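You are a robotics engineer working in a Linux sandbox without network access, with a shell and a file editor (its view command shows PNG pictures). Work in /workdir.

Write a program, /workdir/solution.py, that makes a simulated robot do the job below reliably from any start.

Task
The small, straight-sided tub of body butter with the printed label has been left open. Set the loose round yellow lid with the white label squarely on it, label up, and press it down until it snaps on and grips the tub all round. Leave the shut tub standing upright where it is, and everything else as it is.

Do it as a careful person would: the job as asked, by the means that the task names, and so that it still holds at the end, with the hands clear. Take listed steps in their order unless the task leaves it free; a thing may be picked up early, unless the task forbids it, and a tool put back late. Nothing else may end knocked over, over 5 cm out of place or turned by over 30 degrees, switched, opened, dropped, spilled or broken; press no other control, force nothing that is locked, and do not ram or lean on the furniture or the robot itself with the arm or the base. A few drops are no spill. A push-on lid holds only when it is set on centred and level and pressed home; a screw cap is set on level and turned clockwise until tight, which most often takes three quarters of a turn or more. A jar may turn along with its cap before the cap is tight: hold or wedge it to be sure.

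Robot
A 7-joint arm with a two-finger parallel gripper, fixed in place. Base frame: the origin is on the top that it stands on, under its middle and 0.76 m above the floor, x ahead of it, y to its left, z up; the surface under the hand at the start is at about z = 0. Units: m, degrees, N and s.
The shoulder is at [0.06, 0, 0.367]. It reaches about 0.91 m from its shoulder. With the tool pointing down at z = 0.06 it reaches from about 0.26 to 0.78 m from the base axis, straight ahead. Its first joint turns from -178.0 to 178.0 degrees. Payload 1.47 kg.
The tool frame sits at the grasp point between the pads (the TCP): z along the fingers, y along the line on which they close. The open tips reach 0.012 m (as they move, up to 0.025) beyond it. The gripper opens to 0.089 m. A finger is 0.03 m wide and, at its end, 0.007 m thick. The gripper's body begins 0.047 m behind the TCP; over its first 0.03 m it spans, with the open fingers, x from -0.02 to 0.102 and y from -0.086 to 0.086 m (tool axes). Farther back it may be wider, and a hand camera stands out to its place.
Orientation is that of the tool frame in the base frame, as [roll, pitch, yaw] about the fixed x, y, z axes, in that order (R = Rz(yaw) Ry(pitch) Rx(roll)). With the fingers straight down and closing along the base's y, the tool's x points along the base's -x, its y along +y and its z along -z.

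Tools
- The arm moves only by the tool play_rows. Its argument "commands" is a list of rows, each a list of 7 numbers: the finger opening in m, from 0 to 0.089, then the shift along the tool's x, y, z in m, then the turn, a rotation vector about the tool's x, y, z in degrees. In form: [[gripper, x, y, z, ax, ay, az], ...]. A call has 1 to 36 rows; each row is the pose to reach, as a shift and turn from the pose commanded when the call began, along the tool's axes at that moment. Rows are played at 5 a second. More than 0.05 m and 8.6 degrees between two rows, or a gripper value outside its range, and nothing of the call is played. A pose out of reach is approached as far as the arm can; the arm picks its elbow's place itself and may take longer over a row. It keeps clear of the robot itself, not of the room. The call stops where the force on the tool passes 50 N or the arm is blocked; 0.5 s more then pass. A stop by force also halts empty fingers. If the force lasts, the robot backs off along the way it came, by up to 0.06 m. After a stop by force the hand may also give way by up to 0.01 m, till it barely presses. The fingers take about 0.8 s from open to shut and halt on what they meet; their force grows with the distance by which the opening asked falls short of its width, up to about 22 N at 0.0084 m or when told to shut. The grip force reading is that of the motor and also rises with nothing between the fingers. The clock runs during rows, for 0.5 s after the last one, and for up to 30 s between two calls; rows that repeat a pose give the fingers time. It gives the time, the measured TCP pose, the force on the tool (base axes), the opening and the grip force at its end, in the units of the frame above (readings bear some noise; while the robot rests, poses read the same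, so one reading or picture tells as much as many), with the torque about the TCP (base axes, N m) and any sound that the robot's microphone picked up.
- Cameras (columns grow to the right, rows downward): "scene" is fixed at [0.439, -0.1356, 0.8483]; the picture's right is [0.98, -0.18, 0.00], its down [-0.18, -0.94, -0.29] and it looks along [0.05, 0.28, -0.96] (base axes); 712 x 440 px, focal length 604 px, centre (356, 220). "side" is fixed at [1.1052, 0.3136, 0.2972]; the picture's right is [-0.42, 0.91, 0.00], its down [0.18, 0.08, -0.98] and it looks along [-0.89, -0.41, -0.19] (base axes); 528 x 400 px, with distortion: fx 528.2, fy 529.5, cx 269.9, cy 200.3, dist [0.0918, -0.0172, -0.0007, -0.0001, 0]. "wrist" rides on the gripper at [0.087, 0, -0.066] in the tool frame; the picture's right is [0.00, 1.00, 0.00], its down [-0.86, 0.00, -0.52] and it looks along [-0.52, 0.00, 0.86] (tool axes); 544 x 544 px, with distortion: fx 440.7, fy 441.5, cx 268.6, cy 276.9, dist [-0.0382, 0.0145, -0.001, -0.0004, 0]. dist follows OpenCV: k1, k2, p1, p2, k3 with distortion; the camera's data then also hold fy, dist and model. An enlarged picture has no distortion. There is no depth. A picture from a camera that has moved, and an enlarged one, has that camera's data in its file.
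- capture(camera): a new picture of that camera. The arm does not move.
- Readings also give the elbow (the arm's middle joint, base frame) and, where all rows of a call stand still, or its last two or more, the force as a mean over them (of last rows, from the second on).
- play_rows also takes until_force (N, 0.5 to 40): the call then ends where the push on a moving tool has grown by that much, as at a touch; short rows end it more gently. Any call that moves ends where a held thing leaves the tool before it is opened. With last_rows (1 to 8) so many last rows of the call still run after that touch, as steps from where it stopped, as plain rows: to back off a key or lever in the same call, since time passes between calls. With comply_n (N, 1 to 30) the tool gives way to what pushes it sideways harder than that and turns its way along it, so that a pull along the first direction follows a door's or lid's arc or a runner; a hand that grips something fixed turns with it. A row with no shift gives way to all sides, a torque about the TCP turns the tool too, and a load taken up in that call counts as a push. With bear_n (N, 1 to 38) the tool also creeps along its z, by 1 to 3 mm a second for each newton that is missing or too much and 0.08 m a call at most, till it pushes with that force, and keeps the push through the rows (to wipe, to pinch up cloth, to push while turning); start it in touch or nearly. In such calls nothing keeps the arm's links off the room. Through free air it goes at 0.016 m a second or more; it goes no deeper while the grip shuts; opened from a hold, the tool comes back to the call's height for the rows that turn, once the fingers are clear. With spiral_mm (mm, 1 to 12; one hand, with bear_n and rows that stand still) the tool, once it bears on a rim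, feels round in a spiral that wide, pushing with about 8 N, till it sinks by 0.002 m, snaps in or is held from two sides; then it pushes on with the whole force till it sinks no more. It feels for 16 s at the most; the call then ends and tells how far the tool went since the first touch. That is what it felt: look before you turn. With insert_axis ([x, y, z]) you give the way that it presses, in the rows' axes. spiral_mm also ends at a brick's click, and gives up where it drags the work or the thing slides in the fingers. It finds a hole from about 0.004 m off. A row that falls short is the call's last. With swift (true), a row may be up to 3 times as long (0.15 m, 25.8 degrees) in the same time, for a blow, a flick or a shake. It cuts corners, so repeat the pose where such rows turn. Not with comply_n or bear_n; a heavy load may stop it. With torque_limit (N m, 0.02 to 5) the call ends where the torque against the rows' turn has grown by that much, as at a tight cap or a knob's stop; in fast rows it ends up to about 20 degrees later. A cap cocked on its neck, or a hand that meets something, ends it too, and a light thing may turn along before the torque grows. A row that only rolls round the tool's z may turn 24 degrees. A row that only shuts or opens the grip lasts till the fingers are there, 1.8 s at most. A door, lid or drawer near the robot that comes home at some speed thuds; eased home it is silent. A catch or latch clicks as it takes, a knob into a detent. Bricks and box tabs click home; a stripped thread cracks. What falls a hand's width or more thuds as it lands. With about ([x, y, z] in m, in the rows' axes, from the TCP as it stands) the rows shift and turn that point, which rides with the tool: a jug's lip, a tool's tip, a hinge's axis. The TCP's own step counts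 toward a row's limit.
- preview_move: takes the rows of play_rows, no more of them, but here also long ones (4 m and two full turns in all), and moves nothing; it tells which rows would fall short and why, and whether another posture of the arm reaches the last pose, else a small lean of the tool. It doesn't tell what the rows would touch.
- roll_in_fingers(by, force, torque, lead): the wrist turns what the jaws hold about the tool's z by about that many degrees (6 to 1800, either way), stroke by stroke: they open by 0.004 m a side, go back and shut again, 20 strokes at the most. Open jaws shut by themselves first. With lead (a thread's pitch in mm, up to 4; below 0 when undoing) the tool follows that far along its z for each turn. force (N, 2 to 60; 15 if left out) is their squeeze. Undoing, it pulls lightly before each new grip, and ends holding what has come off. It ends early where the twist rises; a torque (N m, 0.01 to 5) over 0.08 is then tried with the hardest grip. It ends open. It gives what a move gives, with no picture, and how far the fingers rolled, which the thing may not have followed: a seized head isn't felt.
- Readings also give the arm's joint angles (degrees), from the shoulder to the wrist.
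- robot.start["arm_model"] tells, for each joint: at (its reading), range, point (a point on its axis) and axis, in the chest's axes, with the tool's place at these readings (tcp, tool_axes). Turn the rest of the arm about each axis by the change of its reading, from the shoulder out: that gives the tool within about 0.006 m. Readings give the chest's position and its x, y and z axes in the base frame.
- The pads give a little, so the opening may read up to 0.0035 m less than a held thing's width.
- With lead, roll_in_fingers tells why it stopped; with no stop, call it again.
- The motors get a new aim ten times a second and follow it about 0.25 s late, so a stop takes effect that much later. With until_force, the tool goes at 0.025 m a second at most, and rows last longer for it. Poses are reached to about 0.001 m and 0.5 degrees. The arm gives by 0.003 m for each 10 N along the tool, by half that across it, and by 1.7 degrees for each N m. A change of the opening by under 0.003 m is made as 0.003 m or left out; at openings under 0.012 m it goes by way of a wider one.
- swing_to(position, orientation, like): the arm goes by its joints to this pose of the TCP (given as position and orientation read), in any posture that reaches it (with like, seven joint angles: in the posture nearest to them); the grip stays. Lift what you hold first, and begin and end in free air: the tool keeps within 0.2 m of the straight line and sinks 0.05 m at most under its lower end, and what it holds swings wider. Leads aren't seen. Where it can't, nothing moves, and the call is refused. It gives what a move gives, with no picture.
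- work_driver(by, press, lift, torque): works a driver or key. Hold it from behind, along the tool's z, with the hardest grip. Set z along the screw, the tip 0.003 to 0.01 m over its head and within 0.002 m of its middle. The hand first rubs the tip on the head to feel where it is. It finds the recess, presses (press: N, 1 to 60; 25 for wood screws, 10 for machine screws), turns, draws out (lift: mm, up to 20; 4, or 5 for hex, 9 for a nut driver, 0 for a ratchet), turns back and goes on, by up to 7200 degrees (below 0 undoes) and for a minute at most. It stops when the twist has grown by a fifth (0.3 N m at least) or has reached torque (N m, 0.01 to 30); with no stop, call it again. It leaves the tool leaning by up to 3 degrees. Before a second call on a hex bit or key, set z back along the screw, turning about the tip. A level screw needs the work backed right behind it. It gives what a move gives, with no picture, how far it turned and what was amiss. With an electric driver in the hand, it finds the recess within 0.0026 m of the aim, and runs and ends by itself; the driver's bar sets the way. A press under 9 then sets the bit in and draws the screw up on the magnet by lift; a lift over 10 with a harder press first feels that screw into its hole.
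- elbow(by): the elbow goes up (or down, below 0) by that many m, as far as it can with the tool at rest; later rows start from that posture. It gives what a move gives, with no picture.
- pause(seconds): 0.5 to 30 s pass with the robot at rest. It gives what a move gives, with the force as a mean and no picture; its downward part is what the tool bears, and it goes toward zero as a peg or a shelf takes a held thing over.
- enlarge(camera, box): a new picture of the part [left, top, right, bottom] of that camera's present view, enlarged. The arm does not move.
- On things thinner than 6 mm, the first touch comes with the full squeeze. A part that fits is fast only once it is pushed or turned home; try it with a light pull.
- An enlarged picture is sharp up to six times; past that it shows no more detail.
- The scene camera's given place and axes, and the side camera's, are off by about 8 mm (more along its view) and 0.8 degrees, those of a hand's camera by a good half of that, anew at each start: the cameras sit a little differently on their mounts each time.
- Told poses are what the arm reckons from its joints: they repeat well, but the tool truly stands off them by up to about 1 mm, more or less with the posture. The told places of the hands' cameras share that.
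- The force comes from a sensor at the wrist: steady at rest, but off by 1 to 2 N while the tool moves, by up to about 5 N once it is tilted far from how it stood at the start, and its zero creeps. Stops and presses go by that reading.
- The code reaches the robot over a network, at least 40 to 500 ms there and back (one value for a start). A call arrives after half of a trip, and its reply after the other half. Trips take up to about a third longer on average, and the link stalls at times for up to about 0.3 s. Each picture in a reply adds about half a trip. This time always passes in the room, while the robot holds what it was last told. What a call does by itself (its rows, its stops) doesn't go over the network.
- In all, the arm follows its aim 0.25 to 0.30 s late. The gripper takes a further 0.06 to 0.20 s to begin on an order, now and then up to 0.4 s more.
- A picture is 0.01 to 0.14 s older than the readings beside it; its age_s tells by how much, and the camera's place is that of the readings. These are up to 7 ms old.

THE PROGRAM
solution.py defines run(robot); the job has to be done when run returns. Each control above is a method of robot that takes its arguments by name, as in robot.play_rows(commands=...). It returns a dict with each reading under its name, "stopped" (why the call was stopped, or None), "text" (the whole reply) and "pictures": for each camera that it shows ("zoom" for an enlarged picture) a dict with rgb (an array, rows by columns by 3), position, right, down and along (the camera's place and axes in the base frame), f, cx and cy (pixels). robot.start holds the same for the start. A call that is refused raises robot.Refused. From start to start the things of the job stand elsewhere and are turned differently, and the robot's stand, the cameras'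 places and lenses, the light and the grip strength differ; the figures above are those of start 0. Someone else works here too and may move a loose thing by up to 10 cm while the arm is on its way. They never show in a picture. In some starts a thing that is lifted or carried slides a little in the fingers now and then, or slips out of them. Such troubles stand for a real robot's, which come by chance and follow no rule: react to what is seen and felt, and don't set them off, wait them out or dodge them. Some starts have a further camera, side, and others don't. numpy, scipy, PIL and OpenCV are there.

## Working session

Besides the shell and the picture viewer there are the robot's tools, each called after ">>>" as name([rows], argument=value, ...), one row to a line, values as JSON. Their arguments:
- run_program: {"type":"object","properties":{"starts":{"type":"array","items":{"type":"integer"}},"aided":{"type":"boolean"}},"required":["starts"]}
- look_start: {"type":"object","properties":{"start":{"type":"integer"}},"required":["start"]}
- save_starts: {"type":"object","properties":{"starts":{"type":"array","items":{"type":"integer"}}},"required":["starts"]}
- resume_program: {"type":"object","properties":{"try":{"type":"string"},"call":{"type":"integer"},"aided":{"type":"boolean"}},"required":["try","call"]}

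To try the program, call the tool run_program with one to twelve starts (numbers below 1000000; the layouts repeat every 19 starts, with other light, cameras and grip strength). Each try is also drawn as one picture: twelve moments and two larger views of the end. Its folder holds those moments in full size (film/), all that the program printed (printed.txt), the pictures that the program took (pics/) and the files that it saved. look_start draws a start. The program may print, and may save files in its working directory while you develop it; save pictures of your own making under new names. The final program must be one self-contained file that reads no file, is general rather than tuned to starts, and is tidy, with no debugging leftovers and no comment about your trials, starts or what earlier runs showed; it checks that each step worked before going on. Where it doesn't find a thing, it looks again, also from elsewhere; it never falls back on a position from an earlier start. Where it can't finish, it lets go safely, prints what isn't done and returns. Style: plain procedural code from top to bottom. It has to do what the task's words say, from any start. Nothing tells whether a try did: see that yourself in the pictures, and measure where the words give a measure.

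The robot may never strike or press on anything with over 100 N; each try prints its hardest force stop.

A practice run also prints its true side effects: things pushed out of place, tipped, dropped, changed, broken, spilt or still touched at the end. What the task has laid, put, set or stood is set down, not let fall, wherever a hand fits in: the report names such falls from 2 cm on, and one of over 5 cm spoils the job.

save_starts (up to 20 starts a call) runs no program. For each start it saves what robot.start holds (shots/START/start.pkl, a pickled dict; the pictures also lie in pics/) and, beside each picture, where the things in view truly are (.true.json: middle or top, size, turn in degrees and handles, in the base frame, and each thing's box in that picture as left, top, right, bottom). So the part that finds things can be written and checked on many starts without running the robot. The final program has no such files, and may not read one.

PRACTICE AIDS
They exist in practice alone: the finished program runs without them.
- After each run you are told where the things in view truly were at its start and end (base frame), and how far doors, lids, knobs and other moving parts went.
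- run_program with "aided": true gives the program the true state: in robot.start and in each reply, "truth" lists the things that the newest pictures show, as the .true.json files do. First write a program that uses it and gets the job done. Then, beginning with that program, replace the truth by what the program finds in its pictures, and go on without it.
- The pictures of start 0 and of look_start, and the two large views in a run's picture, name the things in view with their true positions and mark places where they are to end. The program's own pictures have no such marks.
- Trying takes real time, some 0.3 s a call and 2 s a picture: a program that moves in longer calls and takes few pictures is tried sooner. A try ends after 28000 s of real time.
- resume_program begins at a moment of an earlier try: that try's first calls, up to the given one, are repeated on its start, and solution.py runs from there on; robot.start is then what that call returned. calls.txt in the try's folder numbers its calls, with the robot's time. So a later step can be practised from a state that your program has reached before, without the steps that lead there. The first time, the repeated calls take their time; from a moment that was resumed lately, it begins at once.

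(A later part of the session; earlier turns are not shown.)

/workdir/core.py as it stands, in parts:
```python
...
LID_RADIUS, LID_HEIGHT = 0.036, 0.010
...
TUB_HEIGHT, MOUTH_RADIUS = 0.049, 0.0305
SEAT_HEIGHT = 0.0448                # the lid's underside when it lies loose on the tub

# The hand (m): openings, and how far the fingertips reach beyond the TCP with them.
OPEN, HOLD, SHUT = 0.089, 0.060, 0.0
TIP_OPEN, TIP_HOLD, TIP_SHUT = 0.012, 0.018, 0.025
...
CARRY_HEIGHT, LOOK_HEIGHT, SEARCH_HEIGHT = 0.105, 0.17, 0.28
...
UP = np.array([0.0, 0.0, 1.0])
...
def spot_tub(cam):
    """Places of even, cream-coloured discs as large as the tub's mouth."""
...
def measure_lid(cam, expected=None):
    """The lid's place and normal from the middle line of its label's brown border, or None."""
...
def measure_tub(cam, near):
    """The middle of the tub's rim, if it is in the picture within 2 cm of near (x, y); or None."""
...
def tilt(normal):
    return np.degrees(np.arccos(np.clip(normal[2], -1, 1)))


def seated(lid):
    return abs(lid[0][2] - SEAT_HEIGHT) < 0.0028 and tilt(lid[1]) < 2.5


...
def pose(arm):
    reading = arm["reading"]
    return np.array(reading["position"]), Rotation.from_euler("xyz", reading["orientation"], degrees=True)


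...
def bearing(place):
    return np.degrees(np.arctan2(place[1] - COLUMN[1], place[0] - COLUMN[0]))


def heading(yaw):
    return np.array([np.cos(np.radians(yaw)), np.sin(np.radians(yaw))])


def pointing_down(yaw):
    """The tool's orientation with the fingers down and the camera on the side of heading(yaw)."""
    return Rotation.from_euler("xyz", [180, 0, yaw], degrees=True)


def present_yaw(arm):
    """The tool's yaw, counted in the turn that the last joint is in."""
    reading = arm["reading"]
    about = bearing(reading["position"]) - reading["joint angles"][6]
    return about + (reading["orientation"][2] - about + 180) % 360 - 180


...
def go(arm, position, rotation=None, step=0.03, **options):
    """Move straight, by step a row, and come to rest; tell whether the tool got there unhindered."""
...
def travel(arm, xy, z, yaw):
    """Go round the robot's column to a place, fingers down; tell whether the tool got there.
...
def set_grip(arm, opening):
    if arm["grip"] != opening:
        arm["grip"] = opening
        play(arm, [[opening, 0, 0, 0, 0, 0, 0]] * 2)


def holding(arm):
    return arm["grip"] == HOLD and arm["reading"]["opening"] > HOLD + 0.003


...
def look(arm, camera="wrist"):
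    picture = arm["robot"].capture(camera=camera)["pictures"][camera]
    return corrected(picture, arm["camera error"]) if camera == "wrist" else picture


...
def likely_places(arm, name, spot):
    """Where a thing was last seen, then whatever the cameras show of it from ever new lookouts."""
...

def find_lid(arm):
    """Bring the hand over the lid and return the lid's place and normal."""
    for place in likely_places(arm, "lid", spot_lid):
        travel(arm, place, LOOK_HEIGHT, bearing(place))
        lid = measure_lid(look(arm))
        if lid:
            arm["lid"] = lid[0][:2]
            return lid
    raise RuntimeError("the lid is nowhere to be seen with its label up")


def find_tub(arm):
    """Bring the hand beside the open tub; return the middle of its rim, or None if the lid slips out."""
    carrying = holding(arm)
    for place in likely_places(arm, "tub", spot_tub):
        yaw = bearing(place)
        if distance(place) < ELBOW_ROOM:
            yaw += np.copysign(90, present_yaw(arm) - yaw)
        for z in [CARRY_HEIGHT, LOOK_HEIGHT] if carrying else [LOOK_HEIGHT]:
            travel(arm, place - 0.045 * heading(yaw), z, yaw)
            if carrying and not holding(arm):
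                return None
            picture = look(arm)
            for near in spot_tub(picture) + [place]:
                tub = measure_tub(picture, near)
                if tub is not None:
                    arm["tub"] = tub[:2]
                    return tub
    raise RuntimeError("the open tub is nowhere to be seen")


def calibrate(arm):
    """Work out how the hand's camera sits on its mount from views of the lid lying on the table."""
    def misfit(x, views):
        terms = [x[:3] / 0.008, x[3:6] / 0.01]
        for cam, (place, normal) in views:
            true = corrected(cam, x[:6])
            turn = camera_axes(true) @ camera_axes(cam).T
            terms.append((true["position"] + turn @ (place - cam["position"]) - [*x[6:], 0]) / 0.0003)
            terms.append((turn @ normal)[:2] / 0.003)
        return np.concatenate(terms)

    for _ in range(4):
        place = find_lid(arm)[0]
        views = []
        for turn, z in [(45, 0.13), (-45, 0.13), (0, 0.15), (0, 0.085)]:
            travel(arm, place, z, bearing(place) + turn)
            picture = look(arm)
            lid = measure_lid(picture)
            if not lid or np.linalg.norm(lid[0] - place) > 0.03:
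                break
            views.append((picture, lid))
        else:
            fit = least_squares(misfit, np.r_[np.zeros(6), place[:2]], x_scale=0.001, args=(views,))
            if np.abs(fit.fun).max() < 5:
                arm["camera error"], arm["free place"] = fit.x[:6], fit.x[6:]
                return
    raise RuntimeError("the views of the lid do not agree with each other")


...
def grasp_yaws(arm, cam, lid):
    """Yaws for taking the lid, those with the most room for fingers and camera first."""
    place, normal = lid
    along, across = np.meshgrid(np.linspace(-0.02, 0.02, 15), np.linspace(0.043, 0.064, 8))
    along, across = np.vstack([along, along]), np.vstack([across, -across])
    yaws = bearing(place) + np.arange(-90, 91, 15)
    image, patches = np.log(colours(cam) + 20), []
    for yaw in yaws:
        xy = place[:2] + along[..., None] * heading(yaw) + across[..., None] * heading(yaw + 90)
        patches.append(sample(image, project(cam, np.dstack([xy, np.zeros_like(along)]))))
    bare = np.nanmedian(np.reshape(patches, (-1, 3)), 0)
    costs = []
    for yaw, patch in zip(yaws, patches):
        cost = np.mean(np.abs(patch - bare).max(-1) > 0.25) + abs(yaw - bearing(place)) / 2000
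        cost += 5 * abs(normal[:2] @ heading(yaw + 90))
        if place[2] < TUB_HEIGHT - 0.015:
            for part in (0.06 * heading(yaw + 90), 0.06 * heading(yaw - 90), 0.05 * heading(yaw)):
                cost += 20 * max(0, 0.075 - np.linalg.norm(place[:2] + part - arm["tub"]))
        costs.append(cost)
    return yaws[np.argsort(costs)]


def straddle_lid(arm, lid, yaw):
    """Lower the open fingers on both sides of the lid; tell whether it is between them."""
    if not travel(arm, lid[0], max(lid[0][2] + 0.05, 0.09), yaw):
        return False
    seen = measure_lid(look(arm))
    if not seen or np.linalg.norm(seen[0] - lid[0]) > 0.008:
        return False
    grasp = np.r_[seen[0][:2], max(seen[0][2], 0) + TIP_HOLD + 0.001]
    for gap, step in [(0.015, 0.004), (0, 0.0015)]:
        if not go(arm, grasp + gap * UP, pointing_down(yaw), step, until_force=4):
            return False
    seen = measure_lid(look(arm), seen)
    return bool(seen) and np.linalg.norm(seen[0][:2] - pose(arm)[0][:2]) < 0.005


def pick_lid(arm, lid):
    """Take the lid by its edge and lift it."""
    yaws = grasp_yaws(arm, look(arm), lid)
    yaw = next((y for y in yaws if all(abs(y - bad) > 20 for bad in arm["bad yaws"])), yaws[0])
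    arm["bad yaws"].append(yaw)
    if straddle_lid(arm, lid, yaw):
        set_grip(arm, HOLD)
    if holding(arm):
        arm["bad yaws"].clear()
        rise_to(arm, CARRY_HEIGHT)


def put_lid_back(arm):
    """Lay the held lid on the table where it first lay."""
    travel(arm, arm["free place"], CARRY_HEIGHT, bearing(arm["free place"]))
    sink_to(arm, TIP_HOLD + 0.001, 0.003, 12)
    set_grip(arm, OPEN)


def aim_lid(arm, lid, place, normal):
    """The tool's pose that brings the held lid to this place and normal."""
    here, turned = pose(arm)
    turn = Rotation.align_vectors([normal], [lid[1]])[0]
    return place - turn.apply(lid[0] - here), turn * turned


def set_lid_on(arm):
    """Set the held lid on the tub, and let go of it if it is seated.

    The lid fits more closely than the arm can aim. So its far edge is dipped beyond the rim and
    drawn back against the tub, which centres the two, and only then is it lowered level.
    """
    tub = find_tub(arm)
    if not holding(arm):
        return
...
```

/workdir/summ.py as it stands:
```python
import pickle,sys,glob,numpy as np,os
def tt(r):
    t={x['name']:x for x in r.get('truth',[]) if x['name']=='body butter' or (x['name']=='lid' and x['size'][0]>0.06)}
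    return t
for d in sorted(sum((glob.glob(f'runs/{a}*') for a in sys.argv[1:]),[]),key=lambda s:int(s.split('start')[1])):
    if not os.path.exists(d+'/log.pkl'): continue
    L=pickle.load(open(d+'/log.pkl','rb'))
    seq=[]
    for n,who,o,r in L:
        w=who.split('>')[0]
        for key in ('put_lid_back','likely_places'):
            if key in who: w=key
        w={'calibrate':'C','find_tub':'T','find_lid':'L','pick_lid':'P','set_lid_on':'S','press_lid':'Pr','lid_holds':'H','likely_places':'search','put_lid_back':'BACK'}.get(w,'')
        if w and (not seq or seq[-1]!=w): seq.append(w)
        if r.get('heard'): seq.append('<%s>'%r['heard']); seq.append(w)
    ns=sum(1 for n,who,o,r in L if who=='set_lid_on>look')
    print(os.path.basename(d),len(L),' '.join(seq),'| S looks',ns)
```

```bash
cd /workdir && cp core.py core_v4.py && python - <<'E'
s=open('core.py').read()
def rep(a,b):
    global s
    assert s.count(a)==1,(a,s.count(a))
    s=s.replace(a,b)
def between(a,b,new):
    global s
    i=s.index(a); j=s.index(b,i)
    s=s[:i]+new+s[j:]
between('def find_lid(arm):','def calibrate(arm):','''def find_lid(arm):
    """Bring the hand over the lid and return the lid's place and normal.

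    Each place is viewed from three sides, since a lid that leans shows its label to one side only.
    """
    for place in likely_places(arm, "lid", spot_lid):
        for turn in (0, 120, -120):
            travel(arm, place, LOOK_HEIGHT, bearing(place) + turn)
            lid = measure_lid(look(arm))
            if lid:
                arm["lid"] = lid[0][:2]
                return lid
    raise RuntimeError("the lid is nowhere to be seen with its label up")


def see_tub(arm, picture, place):
    """The middle of the tub's rim, if the picture shows it at this place or any other; or None."""
    for near in [place] + spot_tub(picture):
        tub = measure_tub(picture, near)
        if tub is not None:
            arm["tub"] = tub[:2]
            return tub
    return None


def find_tub(arm):
    """Bring the empty hand over the open tub and note where it stands."""
    for place in likely_places(arm, "tub", spot_tub):
        travel(arm, place, LOOK_HEIGHT, bearing(place))
        if see_tub(arm, look(arm), place) is not None:
            return
    raise RuntimeError("the open tub is nowhere to be seen")


''')
rep('''    """Yaws for taking the lid, those with the most room for fingers and camera first."""
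    place, normal = lid
''','''    """Yaws for taking the lid, those with the most room for fingers and camera first.

    A lid that leans is taken with the camera in front of its label.
    """
    place, normal = lid
    if tilt(normal) > LEANING:
        x, y = np.transpose([place[:2] - arm["tub"], normal[:2]])
        turns = (np.degrees(np.arctan2(y, x)) - bearing(place) + 180) % 360 - 180
        return bearing(place) + np.clip(turns, -170, 170)
''')
between('    seen = measure_lid(look(arm))\n    if not seen or np.linalg','def pick_lid','''    seen = measure_lid(look(arm))
    if not seen or np.linalg.norm(middle(seen) - middle(lid)) > 0.008:
        return False
    if abs(seen[1][:2] @ heading(yaw + 90)) > 0.4:
        return False
    grasp = np.r_[middle(seen)[:2], max(middle(seen)[2] - 0.004, 0.001) + TIP_HOLD]
    for gap, step in [(0.015, 0.004), (0, 0.0015)]:
        if not go(arm, grasp + gap * UP, pointing_down(yaw), step, until_force=4):
            return False
    seen = measure_lid(look(arm), seen)
    return bool(seen) and np.linalg.norm((middle(seen) - pose(arm)[0])[:2]) < 0.005


''')
rep('''def seated(lid):''','''def middle(lid):
    return lid[0] + LID_HEIGHT / 2 * lid[1]


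def seated(lid):''')
rep('''SEAT_HEIGHT = 0.0448                # the lid's underside when it lies loose on the tub
''','''SEAT_HEIGHT = 0.0448                # the lid's underside when it lies loose on the tub
LEANING = 25                        # degrees: a lid tilted more is laid flat before it is set on
''')
between('def set_lid_on(arm):','    lid = measure_lid(look(arm))\n    if lid and seated(lid):','''def guide_lid(arm, lid, path):
    """Lead the held lid gently along a path of (place, normal, step); tell whether it is still held."""
    poses = [(*aim_lid(arm, lid, place, normal), step) for place, normal, step in path]
    for position, rotation, step in poses:
        if holding(arm):
            go(arm, position, rotation, step, until_force=3)
    return holding(arm)


def carry_lid(arm):
    """Bring the held lid over the tub's place; tell whether it got there.

    It crosses the rim low: from higher up it would turn over if it slipped and struck the rim.
    """
    away = pose(arm)[0][:2] - arm["tub"]
    if np.linalg.norm(away) > 0.08:
        travel(arm, arm["tub"] + 0.08 * away / np.linalg.norm(away), CARRY_HEIGHT, bearing(arm["tub"]))
    if not holding(arm):
        return False
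    lid = measure_lid(look(arm))
    if not lid or tilt(lid[1]) > LEANING:
        put_lid_back(arm)
        return False
    path = [(lid[0][:2], 0.007), (arm["tub"], 0.007), (arm["tub"], 0.035)]
    return guide_lid(arm, lid, [(np.r_[xy, TUB_HEIGHT + up], UP, 0.005) for xy, up in path])


def set_lid_on(arm):
    """Set the lid that is held over the tub onto it, and let go of it if it is seated.

    The lid fits more closely than the arm can aim. So its far edge is dipped beyond the rim and
    drawn back against the tub, which centres the two, and only then is it lowered level.
    """
    picture = look(arm)
    lid, tub = measure_lid(picture), see_tub(arm, picture, arm["tub"])
    if tub is None:
        put_lid_back(arm)
        find_tub(arm)
        return
    if not lid or np.linalg.norm((tub - lid[0])[:2]) > 0.006:
        return
    ahead = np.r_[heading(present_yaw(arm)), 0]
    dipped = UP + 0.11 * ahead
    path = [(0.0025, 0.008, dipped, 0.004), (0.0025, 0.0005, dipped, 0.0006),
            (-0.002, 0.0005, dipped, 0.0006), (-0.003, SEAT_HEIGHT - TUB_HEIGHT, UP, 0.0004)]
    if not guide_lid(arm, lid, [(tub + out * ahead + up * UP, normal, step) for out, up, normal, step in path]):
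        return
''')
rep('''        if holding(arm):
            set_lid_on(arm)
            continue
''','''        if holding(arm):
            if carry_lid(arm):
                set_lid_on(arm)
            continue
''')
open('core.py','w').write(s)
E
sed -i "s/'set_lid_on':'S',/'set_lid_on':'S','carry_lid':'K',/" summ.py
cat > exp3.py <<'E'

# ---- experiment: let the lid fall near the tub once
_carry=carry_lid
def carry_lid(arm):
    if arm.get('dropped'): return _carry(arm)
    arm['dropped']=True
    key=int(abs(arm['robot'].start['pictures']['scene']['position'][0])*1e4)
    rng=np.random.default_rng(key)
    d=rng.uniform(0.01,0.06)
    way=arm['tub']-pose(arm)[0][:2]; way/=np.linalg.norm(way)
    travel(arm,arm['tub']-d*way,0.075,bearing(arm['tub']))
    set_grip(arm,OPEN)
    print('dropped at %.3f'%d,[(t['centre'],t['tilt']) for t in arm['reading'].get('truth',[]) if t['name']=='lid' and t['size'][0]>0.06])
    return False
E
cat core.py exp3.py devtail.py > solution.py; python -c "import solution"
```

```text
(no output)
```

>>> run_program(starts=[1,3,7,12,15,17], aided=true)

```text
start 1: the program ran to its end; ended at 172 s after 92 calls; force stops 0; side effects: none; picture: runs/024_start1/film.png
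truly, at the start (base frame, m): body butter middle [0.613, 0.069, 0.025], turned -148.0 degrees; lid middle [0.55, -0.03, 0.005], turned 0.0 degrees
truly, at the end (base frame, m): body butter middle [0.613, 0.069, 0.025], turned -147.0 degrees; lid middle [0.613, 0.069, 0.048], turned 131.0 degrees; crusted cream lip oil cap middle [0.765, 0.259, 0.008], turned 171.0 degrees; crusted white lip tint cap middle [0.784, 0.261, 0.006], turned 172.0 degrees; long red black-cap lip gloss cap middle [0.808, 0.265, 0.008], turned 173.0 degrees; short pink black-cap lip gloss cap middle [0.822, 0.248, 0.008], turned 173.0 degrees; crusted cream lip oil middle [0.769, 0.283, 0.008], turned 171.0 degrees; crusted white lip tint middle [0.788, 0.287, 0.006], turned 172.0 degrees; short pink black-cap lip gloss middle [0.825, 0.272, 0.008], turned 173.0 degrees; long red black-cap lip gloss middle [0.811, 0.29, 0.008], turned 173.0 degrees; highlighter middle [0.3, 0.206, 0.008], turned 172.0 degrees; yellow highlighter cap middle [0.307, 0.251, 0.007], turned 172.0 degrees; highlighter middle [0.274, 0.2, 0.008], turned 177.0 degrees; pink highlighter cap middle [0.277, 0.246, 0.007], turned 177.0 degrees; highlighter middle [0.248, 0.194, 0.008], turned -178.0 degrees; white earphone case lid middle [0.325, 0.35, 0.021], turned to -0.0 degrees (shut 0.0, open 115.0)
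truly, parts that move: white earphone case lid turns from 0 (shut) to 115 (open) degrees: -0 at the start, -0 to -0 on the way, -0 at the end
dropped at 0.043 [([0.589, 0.036, 0.032], 58)]
At a light pull the lid bears 1.4 N.
Done: the lid is snapped onto the tub.

start 3: the program ran to its end; ended at 139 s after 75 calls; force stops 0; side effects: none; picture: runs/024_start3/film.png
truly, at the start (base frame, m): body butter middle [0.469, 0.278, 0.025], turned 43.0 degrees; lid middle [0.55, 0.02, 0.005], turned 0.0 degrees
truly, at the end (base frame, m): body butter middle [0.468, 0.277, 0.025], turned 44.0 degrees; lid middle [0.468, 0.277, 0.048], turned 23.0 degrees; yellow highlighter cap middle [0.307, 0.301, 0.007], turned 172.0 degrees; highlighter middle [0.3, 0.256, 0.008], turned 172.0 degrees; white earphone case lid middle [0.325, 0.4, 0.021], turned to -0.0 degrees (shut 0.0, open 115.0); white earphone case middle [0.325, 0.4, 0.007], turned 25.0 degrees; pink highlighter cap middle [0.277, 0.296, 0.007], turned 177.0 degrees; highlighter middle [0.274, 0.25, 0.008], turned 177.0 degrees; green highlighter cap middle [0.247, 0.29, 0.007], turned -178.0 degrees; highlighter middle [0.248, 0.244, 0.008], turned -178.0 degrees; yellow duck figure middle [0.317, 0.488, 0.028], turned 30.0 degrees; small white dish middle [0.177, 0.33, 0.015], turned 0.0 degrees; cream pot lid middle [0.243, 0.538, 0.075], turned 0.0 degrees; cream-collared pot middle [0.243, 0.538, 0.038], turned 0.0 degrees; sponge middle [0.13, 0.17, 0.013]; pink-cap lip gloss cap middle [0.84, 0.284, 0.007], turned 176.0 degrees
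truly, parts that move: white earphone case lid turns from 0 (shut) to 115 (open) degrees: -0 at the start, -0 to -0 on the way, -0 at the end
dropped at 0.042 [([0.527, 0.088, 0.005], 0)]
At a light pull the lid bears 1.8 N.
Done: the lid is snapped onto the tub.

start 7: the program ran to its end; ended at 189 s after 119 calls; force stops 0; side effects: none; picture: runs/024_start7/film.png
truly, at the start (base frame, m): body butter middle [0.291, 0.074, 0.025], turned -58.0 degrees; lid middle [0.233, 0.233, 0.005], turned 135.0 degrees; black lipstick middle [-0.165, 0.352, 0.01], turned 59.0 degrees
truly, at the end (base frame, m): body butter middle [0.29, 0.073, 0.025], turned -59.0 degrees; lid middle [0.29, 0.073, 0.048], turned -63.0 degrees; highlighter middle [0.243, -0.11, 0.008], turned -53.0 degrees; highlighter middle [0.266, -0.125, 0.008], turned -48.0 degrees; highlighter middle [0.288, -0.139, 0.008], turned -43.0 degrees; sponge middle [0.424, -0.17, 0.013]; yellow highlighter cap middle [0.207, -0.137, 0.007], turned -53.0 degrees; green highlighter cap middle [0.257, -0.172, 0.007], turned -43.0 degrees; white earphone case lid middle [0.124, -0.194, 0.021], turned to -0.0 degrees (shut 0.0, open 115.0); white earphone case middle [0.124, -0.194, 0.007], turned 160.0 degrees
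truly, parts that move: white earphone case lid turns from 0 (shut) to 115 (open) degrees: -0 at the start, -0 to -0 on the way, -0 at the end
dropped at 0.051 [([0.291, 0.113, 0.034], 60)]
At a light pull the lid bears 1.8 N.
Done: the lid is snapped onto the tub.

start 12: the program ran to its end; ended at 133 s after 63 calls; force stops 0; side effects: none; picture: runs/024_start12/film.png
truly, at the start (base frame, m): body butter middle [0.638, 0.329, 0.025], turned 150.0 degrees; lid middle [0.6, 0.02, 0.005], turned 0.0 degrees
truly, at the end (base frame, m): body butter middle [0.638, 0.329, 0.025], turned 150.0 degrees; highlighter middle [0.35, 0.256, 0.008], turned 172.0 degrees; highlighter middle [0.324, 0.25, 0.008], turned 177.0 degrees; highlighter middle [0.298, 0.244, 0.008], turned -178.0 degrees; yellow highlighter cap middle [0.357, 0.301, 0.007], turned 172.0 degrees; pink highlighter cap middle [0.327, 0.296, 0.007], turned 177.0 degrees; lid middle [0.63, 0.241, 0.005], turned -34.0 degrees; green highlighter cap middle [0.297, 0.29, 0.007], turned -178.0 degrees; sponge middle [0.18, 0.17, 0.013]; white earphone case lid middle [0.375, 0.4, 0.021], turned to -0.0 degrees (shut 0.0, open 115.0); white earphone case middle [0.375, 0.4, 0.007], turned 25.0 degrees; yellow duck figure middle [0.367, 0.488, 0.028], turned 30.0 degrees
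truly, parts that move: white earphone case lid turns from 0 (shut) to 115 (open) degrees: -0 at the start, -0 to -0 on the way, -0 at the end; lilac pill case lid turns from 0 (shut) to 115 (open) degrees: -0 at the start, -0 to -0 on the way, -0 at the end
dropped at 0.033 [([0.63, 0.268, 0.035], 108)]
Not done: the tub is not shut, because the lid is nowhere to be seen with its label up.

start 15: the program ran to its end; ended at 175 s after 93 calls; force stops 0; side effects: none; picture: runs/024_start15/film.png
truly, at the start (base frame, m): body butter middle [0.396, 0.042, 0.025], turned -122.0 degrees; lid middle [0.233, 0.163, 0.005], turned 135.0 degrees
truly, at the end (base frame, m): body butter middle [0.394, 0.042, 0.025], turned -122.0 degrees; lid middle [0.394, 0.042, 0.048], turned -28.0 degrees; highlighter middle [0.243, -0.181, 0.008], turned -53.0 degrees; highlighter middle [0.266, -0.195, 0.008], turned -48.0 degrees; highlighter middle [0.288, -0.21, 0.008], turned -43.0 degrees; sponge middle [0.424, -0.24, 0.013]; yellow highlighter cap middle [0.207, -0.208, 0.007], turned -53.0 degrees
truly, parts that move: white earphone case lid turns from 0 (shut) to 115 (open) degrees: -0 at the start, -0 to -0 on the way, -0 at the end
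dropped at 0.042 [([0.363, 0.069, 0.032], 54)]
At a light pull the lid bears 1.7 N.
Done: the lid is snapped onto the tub.

start 17: the program ran to its end; ended at 185 s after 90 calls; force stops 0; side effects: none; picture: runs/024_start17/film.png
truly, at the start (base frame, m): body butter middle [0.309, 0.096, 0.025], turned -98.0 degrees; lid middle [0.55, 0.02, 0.005], turned 0.0 degrees
truly, at the end (base frame, m): body butter middle [0.308, 0.096, 0.025], turned -98.0 degrees; lid middle [0.308, 0.096, 0.048], turned 43.0 degrees; highlighter middle [0.3, 0.256, 0.008], turned 172.0 degrees; highlighter middle [0.274, 0.25, 0.008], turned 177.0 degrees; highlighter middle [0.248, 0.244, 0.008], turned -178.0 degrees; yellow highlighter cap middle [0.307, 0.301, 0.007], turned 172.0 degrees; pink highlighter cap middle [0.277, 0.296, 0.007], turned 177.0 degrees; green highlighter cap middle [0.247, 0.29, 0.007], turned -178.0 degrees; sponge middle [0.13, 0.17, 0.013]; white earphone case lid middle [0.325, 0.4, 0.021], turned to -0.0 degrees (shut 0.0, open 115.0); white earphone case middle [0.325, 0.4, 0.007], turned 25.0 degrees; small white dish middle [0.13, 0.297, 0.015], turned 0.0 degrees; yellow duck figure middle [0.317, 0.488, 0.028], turned 30.0 degrees
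truly, parts that move: white earphone case lid turns from 0 (shut) to 115 (open) degrees: -0 at the start, -0 to -0 on the way, -0 at the end
dropped at 0.047 [([0.346, 0.085, 0.033], 62)]
At a light pull the lid bears 1.8 N.
Done: the lid is snapped onto the tub.
```

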